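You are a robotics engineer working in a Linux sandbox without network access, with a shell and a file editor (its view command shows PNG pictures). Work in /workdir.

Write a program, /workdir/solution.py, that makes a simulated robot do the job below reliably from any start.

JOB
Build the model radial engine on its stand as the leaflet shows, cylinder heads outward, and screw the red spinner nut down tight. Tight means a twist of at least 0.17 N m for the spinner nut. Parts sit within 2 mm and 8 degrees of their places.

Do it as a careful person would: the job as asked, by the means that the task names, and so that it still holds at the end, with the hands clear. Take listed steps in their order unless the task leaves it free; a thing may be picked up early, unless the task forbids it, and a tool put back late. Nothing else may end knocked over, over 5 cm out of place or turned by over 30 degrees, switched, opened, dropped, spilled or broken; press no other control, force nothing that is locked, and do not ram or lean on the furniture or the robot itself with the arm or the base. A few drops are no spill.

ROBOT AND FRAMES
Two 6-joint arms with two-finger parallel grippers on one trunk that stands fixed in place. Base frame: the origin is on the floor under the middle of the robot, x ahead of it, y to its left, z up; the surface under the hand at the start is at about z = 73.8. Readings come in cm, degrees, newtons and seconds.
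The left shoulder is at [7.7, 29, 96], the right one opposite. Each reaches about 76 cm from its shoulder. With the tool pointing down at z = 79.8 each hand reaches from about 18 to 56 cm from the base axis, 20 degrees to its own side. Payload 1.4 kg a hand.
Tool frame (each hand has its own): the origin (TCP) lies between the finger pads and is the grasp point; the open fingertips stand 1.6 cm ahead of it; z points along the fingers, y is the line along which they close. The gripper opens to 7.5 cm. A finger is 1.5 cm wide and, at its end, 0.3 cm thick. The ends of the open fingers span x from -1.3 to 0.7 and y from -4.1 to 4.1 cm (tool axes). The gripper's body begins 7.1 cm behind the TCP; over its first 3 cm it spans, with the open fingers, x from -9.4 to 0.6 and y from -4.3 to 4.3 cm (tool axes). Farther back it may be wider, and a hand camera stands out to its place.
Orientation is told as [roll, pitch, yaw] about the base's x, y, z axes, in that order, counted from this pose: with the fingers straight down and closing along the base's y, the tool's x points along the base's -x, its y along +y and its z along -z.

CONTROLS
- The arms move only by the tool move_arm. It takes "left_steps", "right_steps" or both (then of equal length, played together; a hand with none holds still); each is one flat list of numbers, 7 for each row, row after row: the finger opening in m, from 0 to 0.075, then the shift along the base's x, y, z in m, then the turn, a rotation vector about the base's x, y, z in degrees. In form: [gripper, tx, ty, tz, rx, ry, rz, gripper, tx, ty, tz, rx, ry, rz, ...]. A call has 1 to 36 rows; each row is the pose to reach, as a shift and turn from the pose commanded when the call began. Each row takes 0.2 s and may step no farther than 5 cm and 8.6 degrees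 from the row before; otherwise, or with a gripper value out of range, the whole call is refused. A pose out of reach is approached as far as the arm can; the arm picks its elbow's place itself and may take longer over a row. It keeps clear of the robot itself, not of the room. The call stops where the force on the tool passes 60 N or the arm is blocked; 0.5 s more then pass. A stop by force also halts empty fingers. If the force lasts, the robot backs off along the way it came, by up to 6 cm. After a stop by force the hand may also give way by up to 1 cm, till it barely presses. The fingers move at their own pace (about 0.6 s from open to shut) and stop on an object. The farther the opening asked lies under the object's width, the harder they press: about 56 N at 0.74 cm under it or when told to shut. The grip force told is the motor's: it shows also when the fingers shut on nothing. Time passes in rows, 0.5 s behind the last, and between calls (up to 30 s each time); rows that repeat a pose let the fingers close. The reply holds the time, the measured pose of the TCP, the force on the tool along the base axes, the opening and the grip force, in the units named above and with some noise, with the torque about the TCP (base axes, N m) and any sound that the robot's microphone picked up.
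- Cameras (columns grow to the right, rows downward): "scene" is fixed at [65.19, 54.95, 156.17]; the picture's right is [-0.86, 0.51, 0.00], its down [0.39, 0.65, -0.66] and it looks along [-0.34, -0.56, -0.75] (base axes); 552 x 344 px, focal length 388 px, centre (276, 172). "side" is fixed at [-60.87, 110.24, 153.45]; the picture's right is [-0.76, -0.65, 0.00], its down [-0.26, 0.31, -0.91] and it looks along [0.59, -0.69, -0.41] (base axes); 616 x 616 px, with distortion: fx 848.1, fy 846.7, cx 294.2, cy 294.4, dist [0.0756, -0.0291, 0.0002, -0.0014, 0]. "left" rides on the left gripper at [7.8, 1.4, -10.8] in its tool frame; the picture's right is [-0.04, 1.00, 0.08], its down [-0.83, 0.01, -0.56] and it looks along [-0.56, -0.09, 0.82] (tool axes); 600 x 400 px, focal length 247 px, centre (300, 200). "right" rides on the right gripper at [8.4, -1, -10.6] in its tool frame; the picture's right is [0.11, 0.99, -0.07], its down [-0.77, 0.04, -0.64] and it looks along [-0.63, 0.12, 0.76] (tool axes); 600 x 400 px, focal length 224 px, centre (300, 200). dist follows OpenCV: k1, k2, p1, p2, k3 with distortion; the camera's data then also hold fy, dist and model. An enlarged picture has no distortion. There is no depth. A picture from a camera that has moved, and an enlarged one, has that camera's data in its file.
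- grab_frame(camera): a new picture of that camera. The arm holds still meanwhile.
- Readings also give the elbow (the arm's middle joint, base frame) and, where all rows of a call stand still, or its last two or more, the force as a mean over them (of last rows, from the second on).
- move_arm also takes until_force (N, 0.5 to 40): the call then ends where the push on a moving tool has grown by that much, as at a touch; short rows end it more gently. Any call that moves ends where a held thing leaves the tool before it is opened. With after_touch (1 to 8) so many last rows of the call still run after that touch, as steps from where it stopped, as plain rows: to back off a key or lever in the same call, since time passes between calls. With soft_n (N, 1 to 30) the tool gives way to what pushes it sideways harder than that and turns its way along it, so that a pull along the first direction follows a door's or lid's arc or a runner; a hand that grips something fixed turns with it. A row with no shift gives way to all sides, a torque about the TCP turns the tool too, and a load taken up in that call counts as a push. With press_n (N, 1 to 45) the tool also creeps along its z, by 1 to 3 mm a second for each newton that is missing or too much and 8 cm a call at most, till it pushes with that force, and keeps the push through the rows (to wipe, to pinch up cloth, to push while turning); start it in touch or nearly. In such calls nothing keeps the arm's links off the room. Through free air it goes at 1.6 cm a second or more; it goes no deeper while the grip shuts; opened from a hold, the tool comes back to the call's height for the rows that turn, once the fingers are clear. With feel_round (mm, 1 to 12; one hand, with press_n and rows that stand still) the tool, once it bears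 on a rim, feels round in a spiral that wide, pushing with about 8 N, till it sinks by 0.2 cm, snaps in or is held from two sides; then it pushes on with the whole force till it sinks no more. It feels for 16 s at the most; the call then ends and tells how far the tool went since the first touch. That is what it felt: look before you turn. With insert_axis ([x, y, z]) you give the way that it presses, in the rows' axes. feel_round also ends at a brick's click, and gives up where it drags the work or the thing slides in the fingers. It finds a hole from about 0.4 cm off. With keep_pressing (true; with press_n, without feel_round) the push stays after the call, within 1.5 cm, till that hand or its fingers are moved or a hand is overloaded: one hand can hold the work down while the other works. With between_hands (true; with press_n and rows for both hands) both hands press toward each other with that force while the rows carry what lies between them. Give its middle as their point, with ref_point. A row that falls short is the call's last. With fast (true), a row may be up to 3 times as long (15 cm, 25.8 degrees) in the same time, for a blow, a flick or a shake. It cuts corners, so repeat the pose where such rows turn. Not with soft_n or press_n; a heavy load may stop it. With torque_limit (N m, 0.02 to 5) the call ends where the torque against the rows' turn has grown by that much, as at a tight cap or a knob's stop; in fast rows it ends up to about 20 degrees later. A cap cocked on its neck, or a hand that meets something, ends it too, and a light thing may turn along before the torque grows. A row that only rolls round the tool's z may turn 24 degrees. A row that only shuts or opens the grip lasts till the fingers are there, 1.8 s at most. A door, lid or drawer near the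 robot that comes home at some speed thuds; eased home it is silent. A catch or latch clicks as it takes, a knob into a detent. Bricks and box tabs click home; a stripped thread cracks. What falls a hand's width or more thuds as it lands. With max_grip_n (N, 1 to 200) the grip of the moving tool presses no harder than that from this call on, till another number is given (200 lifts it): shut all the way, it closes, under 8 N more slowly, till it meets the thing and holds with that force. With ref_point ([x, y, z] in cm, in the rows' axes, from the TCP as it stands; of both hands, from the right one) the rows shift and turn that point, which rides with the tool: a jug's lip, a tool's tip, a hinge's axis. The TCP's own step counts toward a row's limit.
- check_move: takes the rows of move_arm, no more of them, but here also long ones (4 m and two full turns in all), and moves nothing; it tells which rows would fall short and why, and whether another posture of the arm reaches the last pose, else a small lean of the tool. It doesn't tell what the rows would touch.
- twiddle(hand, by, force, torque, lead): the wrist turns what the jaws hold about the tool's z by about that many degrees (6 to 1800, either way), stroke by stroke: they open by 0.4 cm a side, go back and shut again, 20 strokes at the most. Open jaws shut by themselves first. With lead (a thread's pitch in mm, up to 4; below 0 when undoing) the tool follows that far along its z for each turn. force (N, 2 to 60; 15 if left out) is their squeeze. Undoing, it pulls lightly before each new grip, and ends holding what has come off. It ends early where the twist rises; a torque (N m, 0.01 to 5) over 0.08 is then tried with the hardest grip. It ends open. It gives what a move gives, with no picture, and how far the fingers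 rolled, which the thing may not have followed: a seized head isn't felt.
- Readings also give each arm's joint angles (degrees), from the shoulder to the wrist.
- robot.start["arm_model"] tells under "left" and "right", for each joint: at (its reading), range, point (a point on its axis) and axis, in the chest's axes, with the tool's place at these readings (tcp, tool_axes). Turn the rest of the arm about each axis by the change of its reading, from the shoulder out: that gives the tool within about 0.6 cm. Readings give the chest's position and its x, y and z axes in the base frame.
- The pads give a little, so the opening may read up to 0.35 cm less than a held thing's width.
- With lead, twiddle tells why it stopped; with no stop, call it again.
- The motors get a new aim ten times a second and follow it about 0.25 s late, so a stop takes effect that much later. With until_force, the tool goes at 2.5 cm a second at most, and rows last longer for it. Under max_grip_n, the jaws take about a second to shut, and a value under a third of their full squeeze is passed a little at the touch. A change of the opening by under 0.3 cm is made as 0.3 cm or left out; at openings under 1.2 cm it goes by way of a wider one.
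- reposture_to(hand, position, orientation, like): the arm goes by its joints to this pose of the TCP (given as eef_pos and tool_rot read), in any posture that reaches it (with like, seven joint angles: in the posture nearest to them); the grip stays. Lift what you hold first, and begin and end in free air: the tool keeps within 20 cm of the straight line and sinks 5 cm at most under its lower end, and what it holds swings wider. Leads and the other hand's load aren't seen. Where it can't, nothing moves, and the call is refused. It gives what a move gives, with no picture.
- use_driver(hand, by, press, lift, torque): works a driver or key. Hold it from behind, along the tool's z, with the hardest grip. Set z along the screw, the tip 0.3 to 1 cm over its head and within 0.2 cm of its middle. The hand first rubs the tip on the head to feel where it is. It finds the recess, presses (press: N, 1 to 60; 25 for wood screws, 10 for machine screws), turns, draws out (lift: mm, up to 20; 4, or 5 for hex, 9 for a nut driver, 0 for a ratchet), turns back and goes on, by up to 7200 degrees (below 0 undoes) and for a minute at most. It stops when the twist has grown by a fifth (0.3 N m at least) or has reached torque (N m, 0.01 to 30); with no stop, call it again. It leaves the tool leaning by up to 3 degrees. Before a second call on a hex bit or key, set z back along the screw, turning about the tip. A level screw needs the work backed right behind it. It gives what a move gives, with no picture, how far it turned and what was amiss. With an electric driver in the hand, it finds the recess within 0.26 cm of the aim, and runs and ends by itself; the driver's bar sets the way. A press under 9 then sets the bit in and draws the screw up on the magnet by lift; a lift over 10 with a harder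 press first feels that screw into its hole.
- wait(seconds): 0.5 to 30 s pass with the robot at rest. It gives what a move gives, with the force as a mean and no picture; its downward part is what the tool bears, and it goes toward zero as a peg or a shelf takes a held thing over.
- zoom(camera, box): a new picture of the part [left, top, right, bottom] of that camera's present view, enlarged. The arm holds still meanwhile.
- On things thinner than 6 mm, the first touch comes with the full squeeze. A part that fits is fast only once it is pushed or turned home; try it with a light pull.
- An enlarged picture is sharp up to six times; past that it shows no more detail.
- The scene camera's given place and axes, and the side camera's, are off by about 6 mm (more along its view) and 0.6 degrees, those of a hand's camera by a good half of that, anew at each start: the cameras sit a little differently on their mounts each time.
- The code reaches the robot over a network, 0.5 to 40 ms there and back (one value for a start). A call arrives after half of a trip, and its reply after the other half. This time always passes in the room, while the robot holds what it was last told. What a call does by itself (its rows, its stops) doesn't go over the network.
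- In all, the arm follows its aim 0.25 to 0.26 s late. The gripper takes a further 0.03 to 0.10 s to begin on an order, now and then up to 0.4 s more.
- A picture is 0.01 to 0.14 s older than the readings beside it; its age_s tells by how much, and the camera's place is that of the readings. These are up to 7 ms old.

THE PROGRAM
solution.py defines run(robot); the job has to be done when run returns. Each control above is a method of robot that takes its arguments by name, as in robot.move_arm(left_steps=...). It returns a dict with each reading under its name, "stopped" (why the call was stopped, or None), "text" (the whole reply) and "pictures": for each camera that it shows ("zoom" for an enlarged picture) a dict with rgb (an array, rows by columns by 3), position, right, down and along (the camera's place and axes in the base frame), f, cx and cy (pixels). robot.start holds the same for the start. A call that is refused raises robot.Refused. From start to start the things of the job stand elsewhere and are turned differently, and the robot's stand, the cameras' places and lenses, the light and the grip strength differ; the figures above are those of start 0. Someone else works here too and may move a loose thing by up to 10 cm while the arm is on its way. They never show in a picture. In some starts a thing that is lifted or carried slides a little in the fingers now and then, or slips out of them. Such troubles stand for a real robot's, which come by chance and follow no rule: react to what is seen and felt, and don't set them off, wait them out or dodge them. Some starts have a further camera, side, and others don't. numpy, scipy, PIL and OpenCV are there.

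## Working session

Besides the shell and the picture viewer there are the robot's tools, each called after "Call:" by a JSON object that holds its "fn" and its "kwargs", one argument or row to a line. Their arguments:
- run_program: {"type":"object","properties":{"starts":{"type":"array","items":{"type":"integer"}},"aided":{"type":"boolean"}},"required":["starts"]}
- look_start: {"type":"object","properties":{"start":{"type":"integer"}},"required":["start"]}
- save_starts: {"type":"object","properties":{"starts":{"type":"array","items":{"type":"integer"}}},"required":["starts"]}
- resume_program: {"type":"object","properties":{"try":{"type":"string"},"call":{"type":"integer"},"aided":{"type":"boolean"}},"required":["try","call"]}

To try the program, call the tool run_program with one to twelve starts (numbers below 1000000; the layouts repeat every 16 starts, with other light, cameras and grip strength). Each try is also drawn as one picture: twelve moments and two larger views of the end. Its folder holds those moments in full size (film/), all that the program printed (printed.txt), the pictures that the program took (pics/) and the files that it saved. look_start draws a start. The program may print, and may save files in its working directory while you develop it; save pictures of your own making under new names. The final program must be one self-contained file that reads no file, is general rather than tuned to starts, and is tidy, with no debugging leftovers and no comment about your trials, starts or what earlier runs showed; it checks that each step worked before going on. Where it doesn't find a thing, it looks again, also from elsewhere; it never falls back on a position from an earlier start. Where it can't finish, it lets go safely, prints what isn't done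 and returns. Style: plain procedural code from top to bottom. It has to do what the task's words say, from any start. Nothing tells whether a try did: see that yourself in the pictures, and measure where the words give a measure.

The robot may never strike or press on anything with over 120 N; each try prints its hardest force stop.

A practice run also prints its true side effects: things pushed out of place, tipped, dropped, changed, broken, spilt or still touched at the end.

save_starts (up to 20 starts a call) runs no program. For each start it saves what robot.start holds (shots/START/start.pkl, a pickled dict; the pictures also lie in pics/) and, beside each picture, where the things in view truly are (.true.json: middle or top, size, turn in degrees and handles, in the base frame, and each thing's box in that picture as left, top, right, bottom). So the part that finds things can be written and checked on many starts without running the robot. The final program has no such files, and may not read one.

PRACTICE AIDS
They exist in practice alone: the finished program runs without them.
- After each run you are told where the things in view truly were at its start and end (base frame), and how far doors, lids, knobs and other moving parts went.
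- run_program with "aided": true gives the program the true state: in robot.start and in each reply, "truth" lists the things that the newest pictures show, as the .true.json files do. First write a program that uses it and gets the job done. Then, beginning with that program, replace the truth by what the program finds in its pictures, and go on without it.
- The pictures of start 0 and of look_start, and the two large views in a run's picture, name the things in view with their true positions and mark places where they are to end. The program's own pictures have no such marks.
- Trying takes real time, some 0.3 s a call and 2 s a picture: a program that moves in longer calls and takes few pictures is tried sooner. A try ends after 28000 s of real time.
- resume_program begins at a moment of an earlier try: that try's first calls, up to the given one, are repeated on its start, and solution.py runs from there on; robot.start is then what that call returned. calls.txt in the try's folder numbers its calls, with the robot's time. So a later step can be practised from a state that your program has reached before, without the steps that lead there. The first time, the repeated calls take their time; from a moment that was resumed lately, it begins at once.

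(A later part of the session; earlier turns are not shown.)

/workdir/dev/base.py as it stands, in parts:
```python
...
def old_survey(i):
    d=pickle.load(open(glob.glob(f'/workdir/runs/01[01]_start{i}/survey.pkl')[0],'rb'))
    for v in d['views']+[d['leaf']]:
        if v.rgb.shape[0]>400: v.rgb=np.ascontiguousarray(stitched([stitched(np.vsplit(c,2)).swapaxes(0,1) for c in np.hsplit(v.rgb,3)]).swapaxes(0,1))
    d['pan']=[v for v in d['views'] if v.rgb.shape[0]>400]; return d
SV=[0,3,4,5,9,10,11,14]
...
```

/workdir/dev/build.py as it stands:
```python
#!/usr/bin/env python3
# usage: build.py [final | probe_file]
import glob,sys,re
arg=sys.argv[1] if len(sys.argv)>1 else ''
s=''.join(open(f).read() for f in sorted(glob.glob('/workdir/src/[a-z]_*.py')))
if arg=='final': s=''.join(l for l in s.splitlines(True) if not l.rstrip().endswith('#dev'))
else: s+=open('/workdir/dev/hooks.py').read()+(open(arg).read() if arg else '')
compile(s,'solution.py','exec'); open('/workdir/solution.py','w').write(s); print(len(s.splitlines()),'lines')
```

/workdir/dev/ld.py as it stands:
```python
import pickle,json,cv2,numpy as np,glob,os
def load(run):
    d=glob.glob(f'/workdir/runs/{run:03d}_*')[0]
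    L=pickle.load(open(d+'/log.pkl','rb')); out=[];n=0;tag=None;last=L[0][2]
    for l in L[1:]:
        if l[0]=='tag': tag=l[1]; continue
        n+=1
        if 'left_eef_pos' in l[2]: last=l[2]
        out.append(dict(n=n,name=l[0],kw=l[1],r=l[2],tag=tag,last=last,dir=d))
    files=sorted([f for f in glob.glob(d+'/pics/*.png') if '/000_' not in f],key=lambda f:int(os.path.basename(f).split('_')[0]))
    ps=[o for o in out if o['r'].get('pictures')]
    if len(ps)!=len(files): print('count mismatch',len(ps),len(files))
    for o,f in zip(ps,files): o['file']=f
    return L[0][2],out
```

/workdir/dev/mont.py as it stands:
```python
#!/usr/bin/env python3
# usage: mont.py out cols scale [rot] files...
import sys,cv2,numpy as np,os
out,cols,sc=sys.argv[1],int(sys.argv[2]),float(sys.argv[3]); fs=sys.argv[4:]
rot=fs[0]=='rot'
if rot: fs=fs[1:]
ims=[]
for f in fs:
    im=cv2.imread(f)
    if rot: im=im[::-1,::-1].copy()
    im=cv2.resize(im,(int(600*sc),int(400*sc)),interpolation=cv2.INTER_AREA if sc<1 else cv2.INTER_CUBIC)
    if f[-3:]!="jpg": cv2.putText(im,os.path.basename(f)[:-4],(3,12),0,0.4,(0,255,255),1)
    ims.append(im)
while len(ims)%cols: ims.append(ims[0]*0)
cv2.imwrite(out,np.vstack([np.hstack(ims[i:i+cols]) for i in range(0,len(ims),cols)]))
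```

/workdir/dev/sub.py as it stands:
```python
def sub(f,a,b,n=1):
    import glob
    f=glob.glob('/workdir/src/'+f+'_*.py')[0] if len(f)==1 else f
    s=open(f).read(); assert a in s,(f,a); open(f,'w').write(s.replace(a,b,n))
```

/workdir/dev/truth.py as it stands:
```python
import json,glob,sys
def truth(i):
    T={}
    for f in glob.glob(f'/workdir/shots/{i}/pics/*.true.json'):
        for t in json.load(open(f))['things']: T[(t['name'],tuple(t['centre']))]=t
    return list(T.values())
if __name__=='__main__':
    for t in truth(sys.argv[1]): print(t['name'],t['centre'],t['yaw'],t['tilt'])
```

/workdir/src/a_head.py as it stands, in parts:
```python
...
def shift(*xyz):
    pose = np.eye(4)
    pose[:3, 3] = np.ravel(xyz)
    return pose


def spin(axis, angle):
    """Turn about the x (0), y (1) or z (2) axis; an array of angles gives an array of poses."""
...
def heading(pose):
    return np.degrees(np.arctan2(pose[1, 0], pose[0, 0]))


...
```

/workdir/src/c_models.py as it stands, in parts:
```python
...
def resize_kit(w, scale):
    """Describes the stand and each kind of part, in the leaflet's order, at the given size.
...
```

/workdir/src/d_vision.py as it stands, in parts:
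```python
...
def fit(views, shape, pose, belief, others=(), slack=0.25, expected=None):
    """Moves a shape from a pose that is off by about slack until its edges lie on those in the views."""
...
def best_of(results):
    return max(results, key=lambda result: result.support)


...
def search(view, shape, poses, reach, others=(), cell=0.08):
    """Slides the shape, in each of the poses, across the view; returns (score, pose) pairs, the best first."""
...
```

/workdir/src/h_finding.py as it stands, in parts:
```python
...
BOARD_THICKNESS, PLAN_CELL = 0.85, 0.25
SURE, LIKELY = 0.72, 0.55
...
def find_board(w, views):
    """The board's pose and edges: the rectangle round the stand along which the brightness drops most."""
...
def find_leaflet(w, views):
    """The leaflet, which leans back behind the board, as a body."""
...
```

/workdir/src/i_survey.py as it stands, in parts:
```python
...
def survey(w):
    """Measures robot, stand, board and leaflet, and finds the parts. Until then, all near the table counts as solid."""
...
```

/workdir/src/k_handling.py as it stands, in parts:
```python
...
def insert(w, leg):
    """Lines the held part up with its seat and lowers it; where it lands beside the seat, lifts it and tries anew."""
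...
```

View /workdir/tmp/m.png

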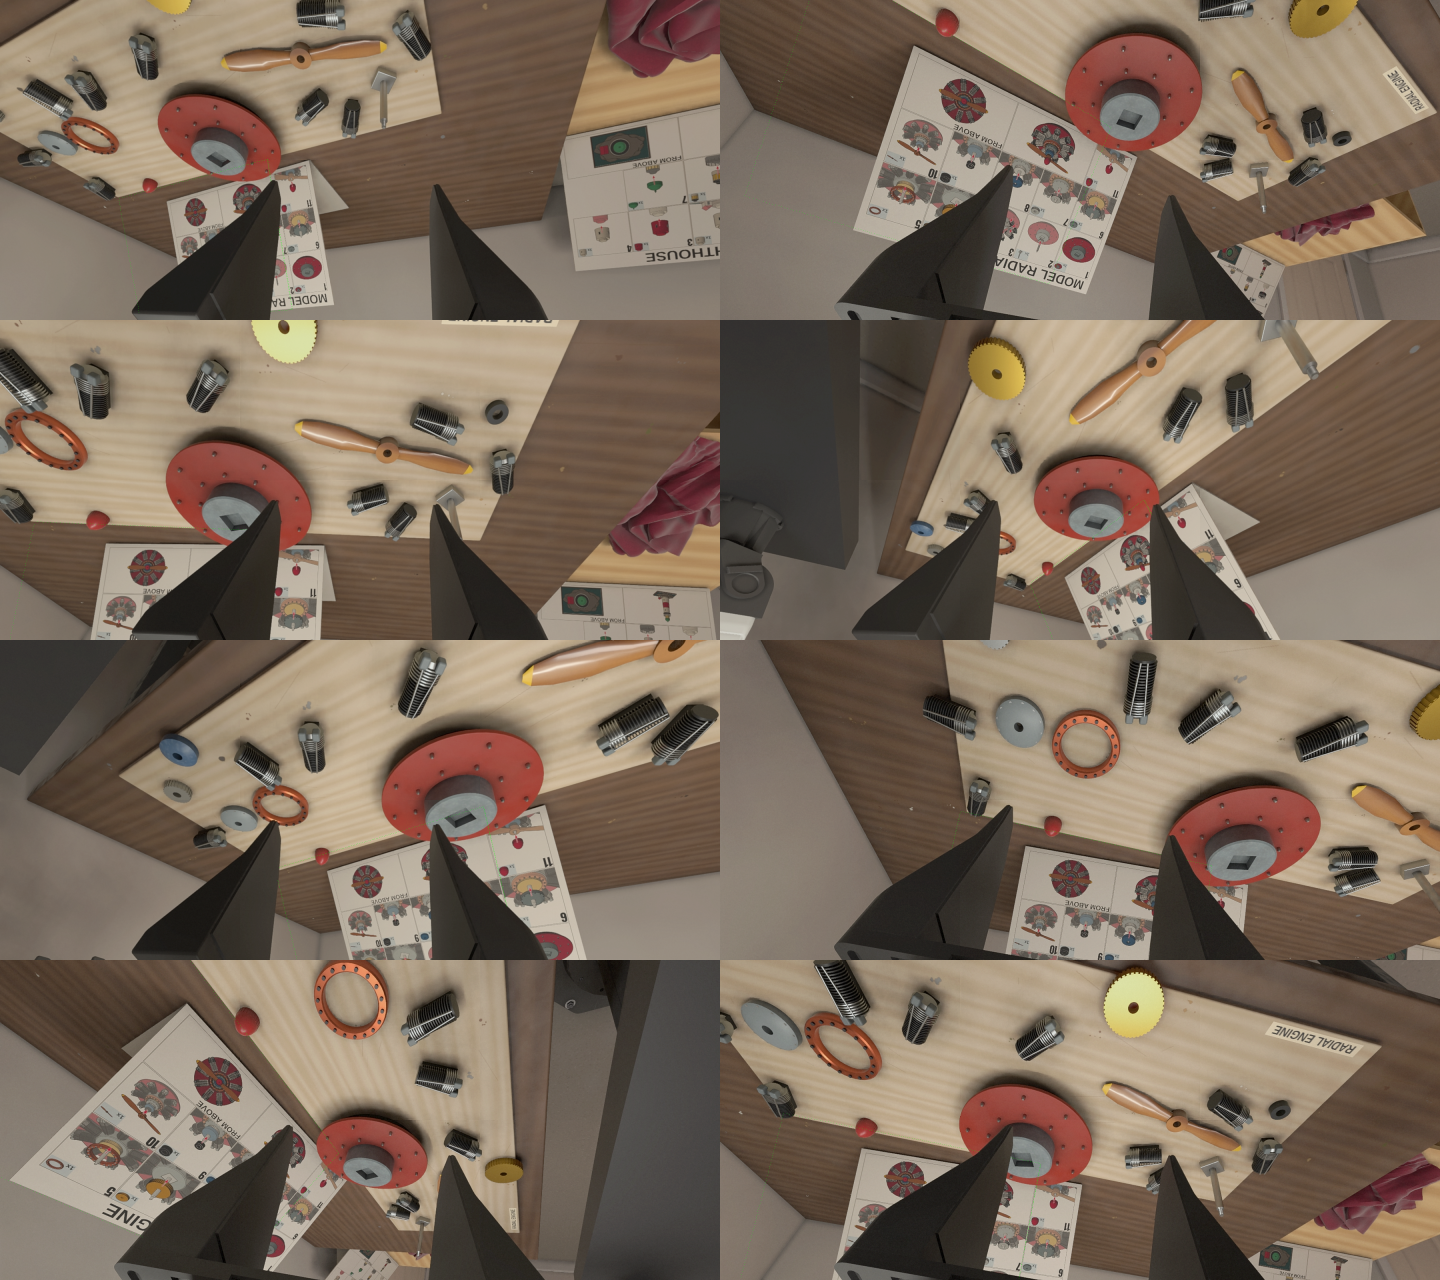

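```bash
cd /workdir && python3 - <<'E'
import sys; sys.path.insert(0,'dev')
from sub import sub
sub('h','''    x, y = np.arange(-26, 22, 0.2), np.arange(-50, 50, 0.2)''','''    x, y = np.arange(-29, 23, 0.2), np.arange(-52, 52, 0.2)''')
sub('h','''            for places, strip in ((x, image[:, abs(y) < 35]), (y, image[abs(x + 3) < 13].T)):''','''            for places, least, strip in ((x, 4, image[:, abs(y) < 35]), (y, 25, image[abs(x + 4) < 12].T)):''')
sub('h','''(side * places[1:-1] > 0.4 * places.max())''','''(side * places[1:-1] > least)''')
sub('h','''    first = max([fit(views, shape, pose, belief, slack=1.0) for _, shape, pose in sorted(found, key=lambda one: -one[0])[:4]],
                key=lambda one: one.support)
    start = shift(*first.pose[:2, 3], poses[0][2, 3]) @ spin(2, heading(first.pose))
    result, shape = max([(fit(views, shape, start, belief, slack=1.0), shape) for shape in shapes],
                        key=lambda one: one[0].support)
''','''    found.sort(key=lambda one: -one[0])
    first = best_of(fit(views, shape, pose, belief, slack=1.0) for _, shape, pose in found[:4])
    start = shift(*first.pose[:2, 3], poses[0][2, 3]) @ spin(2, heading(first.pose))
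    first = best_of(fit(views, shapes[3], start @ shift(0, aside, 0), belief, slack=1.0) for aside in range(-16, 17, 2))
    start = shift(*first.pose[:2, 3], poses[0][2, 3]) @ spin(2, heading(first.pose))
    result, shape = max([(fit(views, shape, start, belief, slack=1.0), shape) for shape in shapes],
                        key=lambda one: one[0].support)
''')
sub('h','''    poses = [w.board @ shift(back, 0, -BOARD_THICKNESS) @ spin(2, turn)
             for back, turn in product((13, 18, 23), range(-15, 16, 5))]''','''    poses = [w.board @ shift(w.edges[1] + back, 0, -BOARD_THICKNESS) @ spin(2, turn)
             for back, turn in product((1, 5, 9), range(-15, 16, 5))]''')
sub('h','''search(view, shape, poses, 14, cell=0.5)''','''search(view, shape, poses, 17, cell=0.5)''')
E
cat > tmp/t2.py <<'E'
exec(open('/workdir/dev/base.py').read())
for i in SV+[12,13,15,6,7,8]:
    d=old_survey(i) if i in SV else pickle.load(open(f'runs/016_start{i}/survey.pkl','rb'))
    w=d['w']; V=d['pan']
    resize_kit(w,w.scale); t=time.time()
    find_board(w,V); print(i,np.array(w.edges),np.diff(w.edges)[[0,2]], round(heading(w.board),1), w.stand[:3,3],end=' ')
    L=find_leaflet(w,V); print('    ',L and round(L[0].hull.radius,1),round(time.time()-t,1))
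E
python3 tmp/t2.py
```

```text
0 [-19.4  12.4 -42.   38.2] [31.8 80.2] 6.6 [48.415 -1.289 74.313] leaflet 0.84 0.84 [16.882  0.381 -0.776]
     26.1 1.7
3 [-17.4  12.8 -32.8  43. ] [30.2 75.8] -15.8 [ 45.94  -22.746  75.198] leaflet 0.81 0.91 [17.776  4.833 -0.533]
     25.6 1.7
4 [-18.6  11.6 -37.8  38.4] [30.2 76.2] 9.0 [45.202  2.086 73.629] leaflet 0.93 0.93 [18.119 -2.859 -0.782]
     26.1 1.7
5 [-19.6  10.2 -35.   39.8] [29.8 74.8] -4.2 [55.9   -9.644 73.637] leaflet 0.87 0.87 [12.354  6.272 -0.43 ]
     25.6 1.7
9 [-18.8  12.  -37.   40.2] [30.8 77.2] -6.2 [ 51.922 -20.632  73.884] leaflet 0.76 0.91 [18.187  1.362 -0.682]
     25.6 1.7
10 [-16.   14.2 -37.   39. ] [30.2 76. ] -7.0 [48.776 -2.531 74.88 ] leaflet 0.9 0.9 [18.498 -2.811 -0.827]
     26.1 1.9
11 [-18.2  13.6 -38.4  41.4] [31.8 79.8] -0.6 [55.971  2.669 73.915] leaflet 0.73 0.85 [18.057 -4.42  -0.927]
     26.1 1.8
14 [-18.8  11.8 -38.2  38.6] [30.6 76.8] -6.2 [40.502 -3.684 75.099] leaflet 0.9 0.9 [17.619 -0.783 -0.908]
     26.1 1.8
12 [-15.   15.4 -37.8  38.2] [30.4 76. ] 0.6 [47.516  0.554 75.491] leaflet 0.91 0.91 [19.778  5.84  -0.537]
     26.1 1.7
13 [-23.4  14.4 -41.4  37.8] [37.8 79.2] -1.8 [ 50.293 -10.23   74.713] leaflet 0.43 0.48 [  8.997 -20.303  -1.644]
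     27.7 1.8
15 [-15.6  15.8 -39.6  39. ] [31.4 78.6] 5.8 [51.382  2.071 74.351] leaflet 0.85 0.9 [20.889  4.904 -0.715]
     26.1 1.8
6 [-19.2  12.  -38.4  39.8] [31.2 78.2] -3.4 [55.983  0.032 74.572] leaflet 0.6 0.92 [15.847  5.504 -0.343]
     25.6 1.8
7 [-17.   13.4 -37.   39. ] [30.4 76. ] 2.2 [40.587 -5.28  74.505] leaflet 0.83 0.9 [17.711 -4.208 -0.861]
     25.6 1.9
8 [-18.   13.6 -36.6  42.6] [31.6 79.2] 12.2 [46.335 -5.638 73.731] leaflet 0.47 0.55 [19.208  9.345 -0.33 ]
     27.7 1.9Traceback (most recent call last):
  File "<stdin>", line 4, in <module>
  File "/workdir/dev/sub.py", line 4, in sub
    s=open(f).read(); assert a in s,(f,a); open(f,'w').write(s.replace(a,b,n))
                             ^^^^^^
AssertionError: ('/workdir/src/h_finding.py', '            for places, strip in ((x, image[:, abs(y) < 35]), (y, image[abs(x + 3) < 13].T)):')
```

```bash
cd /workdir && python3 - <<'E'
import sys; sys.path.insert(0,'dev')
from sub import sub
sub('h','''for places, strip in ((x, image[:, abs(y) < 35]), (y, image[abs(x + 3) < 13].T)):''','''for places, least, strip in ((x, 4, image[:, abs(y) < 35]), (y, 25, image[abs(x + 4) < 12].T)):''')
sub('h','''(side * places[1:-1] > 0.4 * places.max())''','''(side * places[1:-1] > least)''')
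sub('h','''    first = max([fit(views, shape, pose, belief, slack=1.0) for _, shape, pose in sorted(found, key=lambda one: -one[0])[:4]],
                key=lambda one: one.support)
    start = shift(*first.pose[:2, 3], poses[0][2, 3]) @ spin(2, heading(first.pose))
    result, shape = max([(fit(views, shape, start, belief, slack=1.0), shape) for shape in shapes],
                        key=lambda one: one[0].support)
''','''    found.sort(key=lambda one: -one[0])
    first = best_of(fit(views, shape, pose, belief, slack=1.0) for _, shape, pose in found[:4])
    start = shift(*first.pose[:2, 3], poses[0][2, 3]) @ spin(2, heading(first.pose))
    first = best_of(fit(views, shapes[3], start @ shift(0, aside, 0), belief, slack=1.0) for aside in range(-16, 17, 2))
    start = shift(*first.pose[:2, 3], poses[0][2, 3]) @ spin(2, heading(first.pose))
    result, shape = max([(fit(views, shape, start, belief, slack=1.0), shape) for shape in shapes],
                        key=lambda one: one[0].support)
''')
sub('h','''    poses = [w.board @ shift(back, 0, -BOARD_THICKNESS) @ spin(2, turn)
             for back, turn in product((13, 18, 23), range(-15, 16, 5))]''','''    poses = [w.board @ shift(w.edges[1] + back, 0, -BOARD_THICKNESS) @ spin(2, turn)
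             for back, turn in product((1, 5, 9), range(-15, 16, 5))]''')
sub('h','''search(view, shape, poses, 14, cell=0.5)''','''search(view, shape, poses, 17, cell=0.5)''')
E
python3 tmp/t2.py
```

```text
0 [-19.4  12.4 -42.   38.2] [31.8 80.2] 6.6 [48.415 -1.289 74.313] leaflet 0.84 0.84 [16.883  0.381 -0.778]
     26.1 2.9
3 [-17.4  12.8 -32.8  43. ] [30.2 75.8] -15.8 [ 45.94  -22.746  75.198] leaflet 0.81 0.91 [17.776  4.833 -0.533]
     25.6 2.9
4 [-18.6  11.6 -37.8  38.4] [30.2 76.2] 9.0 [45.202  2.086 73.629] leaflet 0.93 0.93 [18.119 -2.859 -0.783]
     26.1 2.9
5 [-19.6  10.2 -35.   39.8] [29.8 74.8] -4.2 [55.9   -9.644 73.637] leaflet 0.87 0.87 [12.355  6.275 -0.433]
     25.6 2.8
9 [-18.8  12.  -37.   40.2] [30.8 77.2] -6.2 [ 51.922 -20.632  73.884] leaflet 0.87 0.91 [18.184  1.363 -0.675]
     25.6 2.6
10 [-16.   14.2 -37.   39. ] [30.2 76. ] -7.0 [48.776 -2.531 74.88 ] leaflet 0.9 0.9 [18.498 -2.812 -0.827]
     26.1 2.9
11 [-18.2  13.6 -38.4  41.4] [31.8 79.8] -0.6 [55.971  2.669 73.915] leaflet 0.85 0.85 [18.053 -4.422 -0.922]
     26.1 2.6
14 [-18.8  11.8 -38.2  38.6] [30.6 76.8] -6.2 [40.502 -3.684 75.099] leaflet 0.9 0.9 [17.619 -0.782 -0.909]
     26.1 2.7
12 [-15.   15.4 -37.8  38.2] [30.4 76. ] 0.6 [47.516  0.554 75.491] leaflet 0.91 0.91 [19.776  5.84  -0.536]
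     26.1 2.7
13 [-23.4   8.2 -41.4  37.8] [31.6 79.2] -2.2 [ 50.293 -10.23   74.713] leaflet 0.83 0.83 [ 12.438 -10.277  -0.763]
     26.1 2.8
15 [-15.6  15.8 -39.6  39. ] [31.4 78.6] 5.8 [51.382  2.071 74.351] leaflet 0.9 0.9 [20.89   4.905 -0.718]
     26.1 2.6
6 [-19.2  12.  -38.4  39.8] [31.2 78.2] -3.4 [55.983  0.032 74.572] leaflet 0.93 0.94 [15.885  5.54  -0.317]
     25.6 2.6
7 [-17.   13.4 -37.   39. ] [30.4 76. ] 2.2 [40.587 -5.28  74.505] leaflet 0.87 0.9 [17.708 -4.208 -0.857]
     25.6 2.7
8 [-18.   13.6 -36.6  42.6] [31.6 79.2] 12.2 [46.335 -5.638 73.731] leaflet 0.9 0.9 [19.609  6.723 -0.686]
     26.1 2.7
```

```bash
cd /workdir && python3 - <<'E'
import sys; sys.path.insert(0,'dev')
from sub import sub
sub('h','return (shape, result.pose) if result.support > 0.4 else None','return (shape, result.pose) if result.support > LIKELY else None')
E
python3 dev/build.py; df -h /workdir | tail -1; du -sh runs; cat dev/lg.sh dev/mo.sh; python3 -m pyflakes --version
```

```text
1997 lines
/dev/vda        252G  7.0G   75G   9% /
4.4G	runs
#!/bin/bash
# usage: lg.sh rundir pattern from_call to_call [width]
awk -v a=${3:-0} -v b=${4:-99999} '{ if (match($0,/ c[0-9]+ p/)) { c=substr($0,RSTART+2,RLENGTH-4)+0; if (c>=a && c<=b) print } }' /workdir/runs/$1/log.txt | grep -E "$2" | sed -E 's/^\[ *[0-9]+s //; s/ +/ /g; s/\[ /[/g; s/ \]/]/g; s/np.float64//g' | cut -c1-${5:-130}
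#!/bin/bash
# usage: mo.sh rundir cols scale n...
d=$1; c=$2; s=$3; shift 3; fs=""; for n in "$@"; do fs="$fs $(printf "/workdir/runs/$d/o%04d.jpg" $n)"; done
rm -f /workdir/tmp/m.png; /workdir/dev/mont.py /workdir/tmp/m.png $c $s $fs
python3.13: No module named pyflakes
```

Call:
{"fn": "run_program", "kwargs": {
  "starts": [5,6,11,15,14,2,3,13],
  "aided": true
}}

```text
start 5: the program ran to its end; ended at 1207 s after 756 calls; force stops 0; side effects: none; picture: runs/024_start5/film.png
truly, at the start (base frame, cm): engine stand middle [56.4, -10.2, 77.0], turned 166.0 degrees; model crankshaft middle [62.4, 21.4, 78.9], turned -53.0 degrees; finned cylinder middle [62.5, -39.9, 75.5], turned -79.0 degrees; finned cylinder middle [34.8, -15.5, 75.1], turned -133.0 degrees; finned cylinder middle [40.2, -9.6, 75.5], turned 173.0 degrees; finned cylinder middle [48.5, 18.9, 75.5], turned 64.0 degrees; finned cylinder middle [38.4, 3.2, 75.5], turned 91.0 degrees; finned cylinder middle [60.8, 13.8, 75.5], turned -168.0 degrees; finned cylinder middle [67.5, 27.3, 75.5], turned -177.0 degrees; finned cylinder middle [43.1, -26.9, 75.5], turned 57.0 degrees; finned cylinder middle [40.1, 17.7, 75.5], turned 68.0 degrees; ignition ring middle [52.0, -27.6, 74.5], turned 3.0 degrees; large brass gear middle [36.6, -31.2, 74.6], turned -78.0 degrees; gear cover middle [41.2, 24.8, 74.6], turned -93.0 degrees; small steel gear middle [40.0, -40.5, 74.5], turned -146.0 degrees; nose case middle [40.4, -48.0, 73.8], turned 165.0 degrees
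truly, at the end (base frame, cm): engine stand middle [56.4, -10.2, 77.0], turned 166.0 degrees; model crankshaft middle [56.4, -10.2, 83.9], turned -106.0 degrees; finned cylinder middle [63.1, -13.1, 78.5], turned -24.0 degrees; finned cylinder middle [51.2, -5.1, 78.5], turned 136.0 degrees; finned cylinder middle [55.7, -2.9, 78.5], turned 96.0 degrees; finned cylinder middle [54.7, -17.3, 78.5], turned -104.0 degrees; finned cylinder middle [60.5, -4.1, 78.5], turned 57.0 degrees; finned cylinder middle [49.1, -9.7, 78.5], turned 177.0 degrees; finned cylinder middle [50.5, -14.5, 78.5], turned -145.0 degrees; finned cylinder middle [63.5, -8.1, 78.5], turned 16.0 degrees; finned cylinder middle [59.6, -16.8, 78.5], turned -63.0 degrees; ignition ring middle [56.4, -10.2, 80.6], turned -1.0 degrees; large brass gear middle [56.4, -10.2, 80.7], turned -123.0 degrees; gear cover middle [56.4, -10.2, 82.1], turned -77.0 degrees; small steel gear middle [56.4, -10.2, 83.4], turned -175.0 degrees; nose case middle [56.4, -10.2, 84.7], turned 151.0 degrees
The engine is built and its spinner nut is tight.
calls 756 wait 2029 cpu 134

start 6: the program ran to its end; ended at 1371 s after 933 calls; force stops 0; side effects: none; picture: runs/024_start6/film.png
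truly, at the start (base frame, cm): engine stand middle [56.4, -0.1, 77.9], turned -88.0 degrees; model crankshaft middle [64.2, 31.3, 79.9], turned 93.0 degrees; finned cylinder middle [65.0, -26.7, 76.4], turned 77.0 degrees; finned cylinder middle [41.5, 5.2, 76.4], turned 5.0 degrees; finned cylinder middle [39.7, -1.7, 76.4], turned 172.0 degrees; finned cylinder middle [46.6, 28.1, 76.4], turned 116.0 degrees; finned cylinder middle [34.5, -20.9, 76.0], turned -179.0 degrees; finned cylinder middle [62.7, 25.6, 76.4], turned 168.0 degrees; finned cylinder middle [41.2, 10.0, 76.4], turned -167.0 degrees; finned cylinder middle [61.0, -38.5, 76.4], turned -3.0 degrees; finned cylinder middle [55.2, 13.7, 76.4], turned -151.0 degrees; ignition ring middle [48.9, -17.7, 75.3], turned -72.0 degrees; large brass gear middle [52.0, -31.3, 75.5], turned -69.0 degrees; gear cover middle [36.4, 19.1, 75.2], turned 151.0 degrees; small steel gear middle [42.3, -24.7, 75.4], turned -30.0 degrees; nose case middle [41.0, -32.0, 75.5], turned 137.0 degrees
truly, at the end (base frame, cm): engine stand middle [56.5, -0.1, 78.0], turned -88.0 degrees; model crankshaft middle [56.5, -0.1, 85.0], turned 91.0 degrees; finned cylinder middle [62.0, 4.9, 79.5], turned 43.0 degrees; finned cylinder middle [64.0, 0.2, 79.5], turned 2.0 degrees; finned cylinder middle [58.1, -7.5, 79.5], turned -79.0 degrees; finned cylinder middle [57.5, 7.3, 79.5], turned 84.0 degrees; finned cylinder middle [49.6, -2.9, 79.5], turned -158.0 degrees; finned cylinder middle [52.5, 6.2, 79.5], turned 123.0 degrees; finned cylinder middle [53.0, -6.8, 79.5], turned -118.0 degrees; finned cylinder middle [62.5, -4.7, 79.5], turned -37.0 degrees; finned cylinder middle [49.4, 2.1, 79.5], turned 163.0 degrees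; ignition ring middle [56.7, -0.1, 81.7], turned -10.0 degrees; large brass gear middle [56.5, -0.1, 81.8], turned -65.0 degrees; gear cover middle [56.5, -0.1, 83.2], turned 81.0 degrees; small steel gear middle [56.5, -0.1, 84.5], turned 50.0 degrees; nose case middle [56.5, -0.1, 85.8], turned 110.0 degrees
The engine is built and its spinner nut is tight.
calls 933 wait 2271 cpu 156

start 11: the program ran to its end; ended at 1383 s after 848 calls; force stops 0; side effects: none; picture: runs/024_start11/film.png
truly, at the start (base frame, cm): engine stand middle [56.6, 2.4, 77.2], turned -75.0 degrees; model crankshaft middle [60.7, 39.0, 79.0], turned 104.0 degrees; finned cylinder middle [49.5, -32.9, 75.7], turned 42.0 degrees; finned cylinder middle [57.1, -11.0, 75.7], turned 160.0 degrees; finned cylinder middle [45.5, 19.8, 75.7], turned 142.0 degrees; finned cylinder middle [48.7, 31.0, 75.7], turned -165.0 degrees; finned cylinder middle [41.3, -3.5, 75.7], turned 23.0 degrees; finned cylinder middle [64.6, 27.4, 75.7], turned 133.0 degrees; finned cylinder middle [39.1, 10.8, 75.7], turned 117.0 degrees; finned cylinder middle [64.5, -20.5, 75.7], turned 133.0 degrees; finned cylinder middle [44.4, 9.9, 75.7], turned -172.0 degrees; ignition ring middle [61.3, -34.6, 74.8], turned -143.0 degrees; large brass gear middle [38.9, 28.3, 74.9], turned -91.0 degrees; gear cover middle [38.8, -18.1, 75.0], turned 148.0 degrees; small steel gear middle [43.0, -27.8, 74.8], turned -145.0 degrees; nose case middle [49.1, -25.1, 75.0], turned -129.0 degrees
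truly, at the end (base frame, cm): engine stand middle [56.7, 2.4, 77.2], turned -76.0 degrees; model crankshaft middle [56.7, 2.4, 83.6], turned 103.0 degrees; finned cylinder middle [63.4, 4.0, 78.6], turned 14.0 degrees; finned cylinder middle [54.8, -4.2, 78.6], turned -106.0 degrees; finned cylinder middle [60.7, 8.0, 78.6], turned 54.0 degrees; finned cylinder middle [56.2, 9.2, 78.6], turned 95.0 degrees; finned cylinder middle [62.8, -0.6, 78.6], turned -27.0 degrees; finned cylinder middle [49.9, 3.1, 78.6], turned 174.0 degrees; finned cylinder middle [59.5, -3.9, 78.6], turned -67.0 degrees; finned cylinder middle [51.9, 7.3, 78.6], turned 134.0 degrees; finned cylinder middle [51.0, -1.4, 78.6], turned -147.0 degrees; ignition ring middle [56.8, 2.3, 80.6], turned -154.0 degrees; large brass gear middle [56.7, 2.4, 80.7], turned 172.0 degrees; gear cover middle [56.7, 2.4, 82.0], turned 178.0 degrees; small steel gear middle [56.7, 2.4, 83.2], turned -71.0 degrees; nose case middle [56.7, 2.4, 84.4], turned -152.0 degrees
The engine is built and its spinner nut is tight.
calls 848 wait 2522 cpu 188

start 15: the program ran to its end; ended at 571 s after 474 calls; force stops 0; side effects: none; picture: runs/024_start15/film.png
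truly, at the start (base frame, cm): engine stand middle [52.5, 1.8, 77.4], turned -71.0 degrees; model crankshaft middle [57.0, 35.4, 79.2], turned 103.0 degrees; finned cylinder middle [66.3, -19.8, 75.9], turned 149.0 degrees; finned cylinder middle [40.5, -8.8, 75.9], turned -24.0 degrees; finned cylinder middle [48.7, 42.3, 75.1], turned -19.0 degrees; finned cylinder middle [43.3, 29.3, 75.9], turned 77.0 degrees; finned cylinder middle [63.5, -11.2, 75.9], turned -38.0 degrees; finned cylinder middle [55.6, 29.7, 75.9], turned 170.0 degrees; finned cylinder middle [60.7, 38.3, 75.9], turned 146.0 degrees; finned cylinder middle [66.5, -39.5, 74.9], turned -7.0 degrees; finned cylinder middle [60.2, 22.4, 75.9], turned 47.0 degrees; ignition ring middle [54.4, -19.7, 75.0], turned 155.0 degrees; large brass gear middle [57.8, -27.9, 75.1], turned 140.0 degrees; gear cover middle [36.4, 27.0, 75.2], turned -4.0 degrees; small steel gear middle [48.1, -32.6, 75.0], turned 121.0 degrees; nose case middle [40.3, -19.7, 75.2], turned -161.0 degrees
truly, at the end (base frame, cm): engine stand middle [52.5, 1.8, 77.4], turned -71.0 degrees; model crankshaft middle [52.5, 1.8, 83.8], turned 109.0 degrees; finned cylinder middle [51.2, -4.9, 78.8], turned -101.0 degrees; finned cylinder middle [58.9, -0.7, 78.8], turned -21.0 degrees; finned cylinder middle [56.1, 7.7, 78.8], turned 59.0 degrees; finned cylinder middle [59.0, 4.0, 78.8], turned 19.0 degrees; finned cylinder middle [45.7, 2.0, 78.8], turned 179.0 degrees; finned cylinder middle [55.8, -4.2, 78.8], turned -61.0 degrees; finned cylinder middle [51.5, 8.6, 78.8], turned 99.0 degrees; finned cylinder middle [66.5, -39.5, 74.9], turned -7.0 degrees; finned cylinder middle [47.2, -2.5, 78.8], turned -141.0 degrees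; ignition ring middle [54.4, -19.7, 75.0], turned 155.0 degrees; large brass gear middle [57.8, -27.9, 75.1], turned 140.0 degrees; gear cover middle [36.4, 27.0, 75.2], turned -4.0 degrees; small steel gear middle [48.1, -32.6, 75.0], turned 121.0 degrees; nose case middle [40.3, -19.7, 75.2], turned -161.0 degrees
Not done: cylinder, brass gear, ignition ring, gear cover, steel gear, nose case, spacer, propeller, spinner nut.
calls 474 wait 496 cpu 91

start 14: the program ran to its end; ended at 933 s after 737 calls; force stops 0; side effects: none; picture: runs/024_start14/film.png
truly, at the start (base frame, cm): engine stand middle [39.4, -3.7, 78.3], turned -110.0 degrees; model crankshaft middle [49.5, 28.4, 80.1], turned -54.0 degrees; finned cylinder middle [45.9, -45.6, 76.0], turned -144.0 degrees; finned cylinder middle [22.0, -15.2, 76.9], turned -169.0 degrees; finned cylinder middle [25.8, -1.2, 76.9], turned 18.0 degrees; finned cylinder middle [32.2, 26.9, 76.9], turned -25.0 degrees; finned cylinder middle [43.9, -15.8, 76.9], turned 38.0 degrees; finned cylinder middle [47.3, 21.2, 76.9], turned -15.0 degrees; finned cylinder middle [21.1, 9.7, 76.6], turned -11.0 degrees; finned cylinder middle [30.4, -39.1, 76.9], turned -141.0 degrees; finned cylinder middle [43.9, 15.8, 76.9], turned 161.0 degrees; ignition ring middle [39.9, -25.6, 76.0], turned -74.0 degrees; large brass gear middle [24.5, 29.5, 76.1], turned -14.0 degrees; gear cover middle [23.4, -34.8, 76.1], turned -133.0 degrees; small steel gear middle [30.9, -33.0, 76.0], turned -16.0 degrees; nose case middle [19.5, -27.8, 76.1], turned -39.0 degrees
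truly, at the end (base frame, cm): engine stand middle [39.4, -3.7, 78.3], turned -110.0 degrees; model crankshaft middle [39.4, -3.7, 84.5], turned -110.0 degrees; finned cylinder middle [42.8, -9.4, 79.7], turned -59.0 degrees; finned cylinder middle [32.8, -3.8, 79.7], turned -179.0 degrees; finned cylinder middle [38.3, -10.2, 79.7], turned -100.0 degrees; finned cylinder middle [45.6, -1.4, 79.7], turned 20.0 degrees; finned cylinder middle [45.7, -5.9, 79.7], turned -19.0 degrees; finned cylinder middle [42.7, 2.1, 79.7], turned 60.0 degrees; finned cylinder middle [34.3, -8.0, 79.7], turned -140.0 degrees; finned cylinder middle [34.3, 0.5, 79.7], turned 141.0 degrees; finned cylinder middle [38.2, 2.8, 79.7], turned 101.0 degrees; ignition ring middle [39.4, -3.8, 81.6], turned -55.0 degrees; large brass gear middle [39.3, -3.8, 81.7], turned 145.0 degrees; gear cover middle [39.3, -3.7, 82.9], turned 89.0 degrees; small steel gear middle [39.3, -3.8, 84.1], turned -157.0 degrees; nose case middle [19.5, -27.8, 76.1], turned -39.0 degrees
Not done: nose case, spacer, propeller, spinner nut.
calls 737 wait 877 cpu 170

start 2: the program ran to its end; ended at 1188 s after 757 calls; force stops 0; side effects: none; picture: runs/024_start2/film.png
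truly, at the start (base frame, cm): engine stand middle [42.1, -8.2, 77.6], turned -93.0 degrees; model crankshaft middle [56.3, 21.7, 79.5], turned 123.0 degrees; finned cylinder middle [44.3, -46.0, 76.1], turned 150.0 degrees; finned cylinder middle [28.0, -18.7, 76.1], turned 63.0 degrees; finned cylinder middle [51.0, 28.1, 76.1], turned 173.0 degrees; finned cylinder middle [40.2, 19.5, 76.1], turned 158.0 degrees; finned cylinder middle [21.7, -21.3, 76.1], turned -50.0 degrees; finned cylinder middle [53.8, 12.1, 76.1], turned -94.0 degrees; finned cylinder middle [34.9, 13.0, 76.1], turned -112.0 degrees; finned cylinder middle [45.2, -35.4, 76.1], turned -77.0 degrees; finned cylinder middle [26.0, -8.3, 76.1], turned 10.0 degrees; ignition ring middle [37.0, -30.4, 75.1], turned -106.0 degrees; large brass gear middle [29.5, 1.8, 75.3], turned -146.0 degrees; gear cover middle [31.7, -40.9, 75.3], turned 46.0 degrees; small steel gear middle [21.3, -39.8, 75.2], turned 22.0 degrees; nose case middle [30.3, -26.2, 75.3], turned 127.0 degrees
truly, at the end (base frame, cm): engine stand middle [42.1, -8.2, 77.6], turned -93.0 degrees; model crankshaft middle [42.1, -8.2, 84.3], turned 85.0 degrees; finned cylinder middle [47.3, -13.1, 79.1], turned -43.0 degrees; finned cylinder middle [49.2, -8.6, 79.1], turned -3.0 degrees; finned cylinder middle [38.9, -1.8, 79.1], turned 116.0 degrees; finned cylinder middle [43.7, -1.2, 79.1], turned 77.0 degrees; finned cylinder middle [35.6, -5.3, 79.1], turned 156.0 degrees; finned cylinder middle [38.1, -14.1, 79.1], turned -124.0 degrees; finned cylinder middle [42.9, -15.2, 79.1], turned -83.0 degrees; finned cylinder middle [47.8, -3.9, 79.1], turned 37.0 degrees; finned cylinder middle [35.3, -10.2, 79.1], turned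 -164.0 degrees; ignition ring middle [42.1, -8.1, 81.1], turned -56.0 degrees; large brass gear middle [42.1, -8.1, 81.2], turned -163.0 degrees; gear cover middle [42.1, -8.2, 82.6], turned 93.0 degrees; small steel gear middle [42.1, -8.2, 83.8], turned -117.0 degrees; nose case middle [42.1, -8.2, 85.1], turned 122.0 degrees
The engine is built and its spinner nut is tight.
calls 757 wait 1936 cpu 144

start 3: the program ran to its end; ended at 1384 s after 927 calls; force stops 0; side effects: none; picture: runs/024_start3/film.png
truly, at the start (base frame, cm): engine stand middle [46.5, -21.2, 78.4], turned -167.0 degrees; model crankshaft middle [59.2, 16.5, 80.4], turned -167.0 degrees; finned cylinder middle [51.7, -45.8, 76.9], turned -12.0 degrees; finned cylinder middle [42.4, 0.1, 76.9], turned 178.0 degrees; finned cylinder middle [33.8, -2.7, 76.9], turned -139.0 degrees; finned cylinder middle [45.2, 14.2, 76.9], turned 119.0 degrees; finned cylinder middle [23.1, -39.6, 76.6], turned 175.0 degrees; finned cylinder middle [58.5, 5.9, 76.9], turned -42.0 degrees; finned cylinder middle [61.2, -1.3, 76.9], turned -128.0 degrees; finned cylinder middle [45.0, -52.3, 76.9], turned 139.0 degrees; finned cylinder middle [39.1, 18.3, 76.9], turned 138.0 degrees; ignition ring middle [50.0, -38.2, 75.9], turned 59.0 degrees; large brass gear middle [41.4, 8.0, 76.0], turned -160.0 degrees; gear cover middle [33.4, -48.6, 76.1], turned -125.0 degrees; small steel gear middle [38.9, -38.6, 75.9], turned 159.0 degrees; nose case middle [35.2, -34.4, 76.1], turned -107.0 degrees
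truly, at the end (base frame, cm): engine stand middle [46.5, -21.2, 78.4], turned -167.0 degrees; model crankshaft middle [46.6, -21.2, 85.3], turned -169.0 degrees; finned cylinder middle [39.8, -24.1, 79.9], turned -158.0 degrees; finned cylinder middle [47.5, -14.0, 79.9], turned 84.0 degrees; finned cylinder middle [52.4, -25.7, 79.9], turned -37.0 degrees; finned cylinder middle [53.9, -20.9, 79.9], turned 3.0 degrees; finned cylinder middle [39.6, -19.0, 79.9], turned 163.0 degrees; finned cylinder middle [43.2, -27.7, 79.9], turned -118.0 degrees; finned cylinder middle [42.6, -15.1, 79.9], turned 124.0 degrees; finned cylinder middle [48.1, -28.4, 79.9], turned -77.0 degrees; finned cylinder middle [51.9, -16.3, 79.9], turned 43.0 degrees; ignition ring middle [46.7, -21.3, 82.0], turned 63.0 degrees; large brass gear middle [46.6, -21.2, 82.2], turned 164.0 degrees; gear cover middle [46.6, -21.2, 83.5], turned -85.0 degrees; small steel gear middle [46.6, -21.2, 84.8], turned -173.0 degrees; nose case middle [46.6, -21.2, 86.1], turned -79.0 degrees
The engine is built and its spinner nut is tight.
calls 927 wait 1922 cpu 325

start 13: the program ran to its end; ended at 1039 s after 688 calls; force stops 0; side effects: none; picture: runs/024_start13/film.png
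truly, at the start (base frame, cm): engine stand middle [49.1, -10.7, 78.3], turned 12.0 degrees; model crankshaft middle [49.2, 19.6, 80.3], turned 137.0 degrees; finned cylinder middle [39.1, -50.7, 76.7], turned 78.0 degrees; finned cylinder middle [33.4, -22.9, 76.7], turned 147.0 degrees; finned cylinder middle [44.0, 25.1, 76.7], turned -162.0 degrees; finned cylinder middle [37.6, 15.8, 76.7], turned 69.0 degrees; finned cylinder middle [32.3, -30.7, 76.7], turned 9.0 degrees; finned cylinder middle [53.1, 12.6, 76.7], turned -30.0 degrees; finned cylinder middle [33.1, -9.4, 76.7], turned 132.0 degrees; finned cylinder middle [50.3, -49.0, 76.7], turned 164.0 degrees; finned cylinder middle [48.7, 7.7, 76.7], turned -70.0 degrees; ignition ring middle [40.1, -34.9, 75.7], turned 50.0 degrees; large brass gear middle [28.2, 0.1, 75.9], turned -47.0 degrees; gear cover middle [38.8, -43.1, 75.9], turned -98.0 degrees; small steel gear middle [29.9, -45.6, 75.8], turned 166.0 degrees; nose case middle [26.0, -38.3, 75.9], turned 167.0 degrees
truly, at the end (base frame, cm): engine stand middle [49.1, -10.7, 78.3], turned 12.0 degrees; model crankshaft middle [49.1, -10.7, 85.3], turned 101.0 degrees; finned cylinder middle [53.1, -17.0, 79.9], turned -58.0 degrees; finned cylinder middle [43.2, -6.1, 79.9], turned 142.0 degrees; finned cylinder middle [47.5, -3.4, 79.9], turned 102.0 degrees; finned cylinder middle [56.3, -13.0, 79.9], turned -18.0 degrees; finned cylinder middle [56.1, -7.9, 79.9], turned 22.0 degrees; finned cylinder middle [43.5, -15.7, 79.9], turned -139.0 degrees; finned cylinder middle [52.6, -4.1, 79.9], turned 62.0 degrees; finned cylinder middle [48.1, -18.1, 79.9], turned -98.0 degrees; finned cylinder middle [41.7, -11.0, 79.9], turned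 -178.0 degrees; ignition ring middle [49.2, -10.8, 82.0], turned 99.0 degrees; large brass gear middle [49.1, -10.7, 82.1], turned -110.0 degrees; gear cover middle [49.1, -10.7, 83.6], turned 4.0 degrees; small steel gear middle [49.1, -10.7, 84.9], turned 162.0 degrees; nose case middle [49.1, -10.7, 86.2], turned 139.0 degrees
The engine is built and its spinner nut is tight.
calls 688 wait 1694 cpu 107
```

```bash
cd /workdir && sh dev/lg.sh 024_start15 'plan|PLAN|LOOK|found|doubtful|NOT|BAD|STOP|tight|leaflet|checkpoint' 280 999 170 | head -40; echo; sh dev/lg.sh 024_start14 'plan|PLAN|LOOK|found|doubtful|NOT|BAD|STOP|tight|leaflet|checkpoint|lying' 430 999 200 | head -50
```

```text
c280 p140] ==== checkpoint 280 built 7
c280 p140] plan cylinder 2 [37.96 18.18] [('l', 0.2, 7), ('l', 0.4, 7)] 
c300 p150] ==== checkpoint 300 built 8
c300 p150] plan cylinder 17 [62.5 -10.94] [('r', 4.0, 37), ('r', 3.3, 37), ('r', 0.3, 14), ('r', 0.7, 14)] 
c320 p153] ==== checkpoint 320 built 8
c320 p153] plan cylinder 6 [41.09 -10.65] [('r', 0.3, 14), ('r', 0.7, 14)] 
c341 p163] ==== checkpoint 341 built 9
c341 p163] NO PLAN
c341 p163] ==== checkpoint 341 built 9
c341 p163] LOOK AGAIN
c385 p199] doubtful []
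c385 p199] found [('cylinder', [66.0, -37.9, 74.5], 75, 0.86), ('propeller', [48.7, 24.1, 74.4], 0, 0.93), ('ignition ring', [53.6, -19.5, 74.4], 0, 0.88), ('brass gear',
c385 p199] NO PLAN
c385 p199] ==== checkpoint 385 built 9
c385 p199] LOOK AGAIN
c429 p235] doubtful []
c429 p235] found []
c429 p235] NO PLAN
c429 p235] ==== checkpoint 429 built 9
c429 p235] LOOK AGAIN
c473 p271] doubtful []
c473 p271] found []
c473 p271] NO PLAN

c441 p255] ==== checkpoint 441 built 9
c441 p255] plan cylinder 270 [22.45 9.73] [('l', 1.9, 25), ('l', 2.1, 29), ('l', 0.2, 10), ('l', 0.4, 10)] ASKEW 
c443 p256] lying cylinder 0.79 [-0.34 0.17 0.29 0.78 0.97 0.96] lean 16.76 z 0.14
c453 p258] ==== checkpoint 453 built 9
c453 p258] plan cylinder 2 [31.32 21.49] [('l', 0.2, 10), ('l', 0.4, 10)] 
c455 p259] lying cylinder 0.86 [-0.58 -0.25 -0.35 -11.25 8.33 0.03] lean 1.58 z 0.19
c475 p268] ==== checkpoint 475 built 10
c475 p268] plan brass gear 2 [25.52 29.9] [('l', 0.3, 14), ('l', 0.8, 14)] 
c478 p269] lying brass gear 0.71 [-0.41 0. 0.31 -0.22 0.23 0.] lean 0.32 z 0.31
c482 p269] STOPPED stopped in row 7 (left hand): the held thing left the tool; the commanded pose is now the measured one []
c483 p269] ==== checkpoint 483 built 10
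c483 p269] LOOK AGAIN
c527 p305] doubtful []
c585 p353] doubtful [('steel gear', 0.67, array([32., -33., 75.])), ('steel gear', 0.56, array([21., 33., 76.])), ('steel gear', 0.56, array([20., 27., 76.])), ('steel gear', 0.58, array([32., -2., 77
c585 p353] found [('brass gear', [25.8, 30.0, 75.1], 0, 0.76), ('steel gear', [31.9, -33.3, 75.1], 0, 0.67)]
c585 p353] plan brass gear 2 [25.82 30.] [('l', 0.3, 14), ('l', 0.8, 14)] 
c588 p354] lying brass gear 0.72 [-0.53 -0.28 0.27 0.63 0.33 0.] lean 0.71 z 0.27
c612 p363] ==== checkpoint 612 built 11
c612 p363] plan ignition ring 154 [41.09 -25.68] [('r', 0.6, 22), ('r', 1.5, 22)] 
c618 p364] lying ignition ring 0.86 [-0.31 -0.08 0.01 -0.56 0.17 -0.] lean 0.58 z 0.01
c639 p373] ==== checkpoint 639 built 12
c639 p373] plan gear cover 10 [24.53 -35.18] [('r', 0.3, 7), ('r', 0.5, 7)] 
c641 p374] lying gear cover 0.86 [-0.38 0.01 0.27 -0.91 0.22 0.] lean 0.93 z 0.27
c648 p375] tight travel -0.28 67 75 [np.int32(0), np.int32(68), np.int32(3), 1]
c665 p383] ==== checkpoint 665 built 13
c665 p383] plan steel gear 2 [31.9 -33.3] [('r', 0.2, 7), ('r', 0.5, 7)] 
c669 p384] lying steel gear 0.64 [-0.22 -0.03 0.09 -1.22 -0.11 -0.] lean 1.23 z 0.09
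c697 p397] ==== checkpoint 697 built 14
c697 p397] plan nose case 114 [20.5 -28.21] [('r', 1.5, 30), ('r', 1.0, 29)] 
c700 p398] lying nose case 0.88 [-0.28 0.29 0.29 0.8 0.76 0.] lean 1.1 z 0.29
c701 p398] STOPPED None [('right hand out of reach, approached as far as the arm can', "row 1 (row 1: the arm would meet the robot's body; short by 0.4 cm and 1.0 degrees)")]
c701 p398] BAD GRIP 4.85
c703 p398] STOPPED None [('right hand out of reach, approached as far as the arm can', "row 1 (row 1: the arm would meet the robot's body; short by 0.9 cm and 1.0 degrees)")]
c704 p399] lying nose case 0.88 [-0.01 -0.06 0.02 0.49 0.45 0.] lean 0.66 z 0.31
c704 p399] ==== checkpoint 704 built 14
c704 p399] plan nose case 193 [20.21 -27.98] [('r', 6.5, 30), ('r', 1.0, 29)] 
c706 p399] STOPPED None [('right hand out of reach, approached as far as the arm can', "row 1 (row 1: the arm would meet the robot's body; short by 0.6 cm and 4.0 degrees)")]
c706 p399] ==== checkpoint 706 built 14
c706 p399] plan nose case 205 [20.21 -27.98] [('r', 10.0, 30), ('r', 1.0, 29)] 
c708 p399] STOPPED None [('right hand out of reach, approached as far as the arm can', "row 1 (row 1: the arm would meet the robot's body; short by 0.9 cm and 1.0 degrees)")]
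c708 p399] ==== checkpoint 708 built 14
c708 p399] plan nose case 206 [20.21 -27.98] [('r', 13.2, 30), ('r', 1.0, 29)] 
c710 p399] STOPPED None [('right hand out of reach, approached as far as the arm can', "row 1 (row 1: the arm would meet the robot's body; short by 0.6 cm and 4.0 degrees)")]
c710 p399] ==== checkpoint 710 built 14
c710 p399] plan nose case 206 [20.21 -27.98] [('r', 16.7, 30), ('r', 1.0, 29)] 
c712 p399] STOPPED None [('right hand out of reach, approached as far as the arm can', "row 1 (row 1: the arm would meet the robot's body; short by 0.9 cm and 1.0 degrees)")]
c712 p399] ==== checkpoint 712 built 14
c712 p399] plan nose case 206 [20.21 -27.98] [('r', 20.0, 30), ('r', 1.0, 29)] 
c714 p399] STOPPED None [('right hand out of reach, approached as far as the arm can', "row 1 (row 1: the arm would meet the robot's body; short by 0.6 cm and 5.0 degrees)")]
c714 p399] ==== checkpoint 714 built 14
```

```bash
cd /workdir && cat > dev/ev.sh <<'E'
#!/bin/bash
# counts of events per try of a run
for d in /workdir/runs/$1_*; do echo -n "$(basename $d): "; grep -oE 'NOT THERE|BAD GRIP|SLID|WEAK|REVIEWED|NOT SEATED|INSERT FAILED|LOST|REPLAN|tight travel|STOPPED [a-zA-Z]+ [a-z]*|LOOK AGAIN|STAND MOVED|FALLEN HOME|NO PLAN|ASKEW|ASIDE|PUT BACK|LAY DOWN|REFUSED|down [1-9]|held hidden|KEY' $d/log.txt | sort | uniq -c | sed -E 's/^ +//' | tr '\n' ';'; echo; done
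E
chmod +x dev/ev.sh; dev/ev.sh 024
```

```text
024_start11: 2 INSERT FAILED;3 KEY;3 REVIEWED;3 STOPPED stopped in;30 WEAK;5 down 1;3 down 2;1 down 3;1 down 4;1 down 5;7 held hidden;1 tight travel;
024_start13: 6 KEY;2 REVIEWED;1 SLID;4 STOPPED None ;2 STOPPED stopped in;2 WEAK;4 down 1;7 held hidden;3 tight travel;
024_start14: 1 ASKEW;1 BAD GRIP;19 KEY;2 LOOK AGAIN;1 LOST;1 NOT THERE;2 REVIEWED;18 STOPPED None ;1 STOPPED stopped in;2 WEAK;5 down 1;2 held hidden;3 tight travel;
024_start15: 1 BAD GRIP;3 LOOK AGAIN;4 NO PLAN;1 down 1;1 down 2;9 held hidden;
024_start2: 2 INSERT FAILED;4 KEY;1 LOOK AGAIN;1 NOT THERE;2 REVIEWED;4 SLID;4 STOPPED stopped in;7 WEAK;2 held hidden;4 tight travel;
024_start3: 3 ASKEW;6 KEY;2 LOOK AGAIN;1 LOST;1 NOT THERE;1 REPLAN;1 REVIEWED;3 STOPPED None ;3 STOPPED stopped in;1 WEAK;3 down 1;1 down 2;7 held hidden;5 tight travel;
024_start5: 1 BAD GRIP;2 KEY;1 REVIEWED;2 STOPPED stopped in;1 WEAK;4 down 1;1 down 2;1 down 3;19 held hidden;1 tight travel;
024_start6: 1 ASKEW;4 KEY;2 LOOK AGAIN;2 LOST;1 REVIEWED;4 STOPPED stopped in;2 WEAK;5 down 1;4 down 2;2 down 3;1 down 4;21 held hidden;2 tight travel;
```

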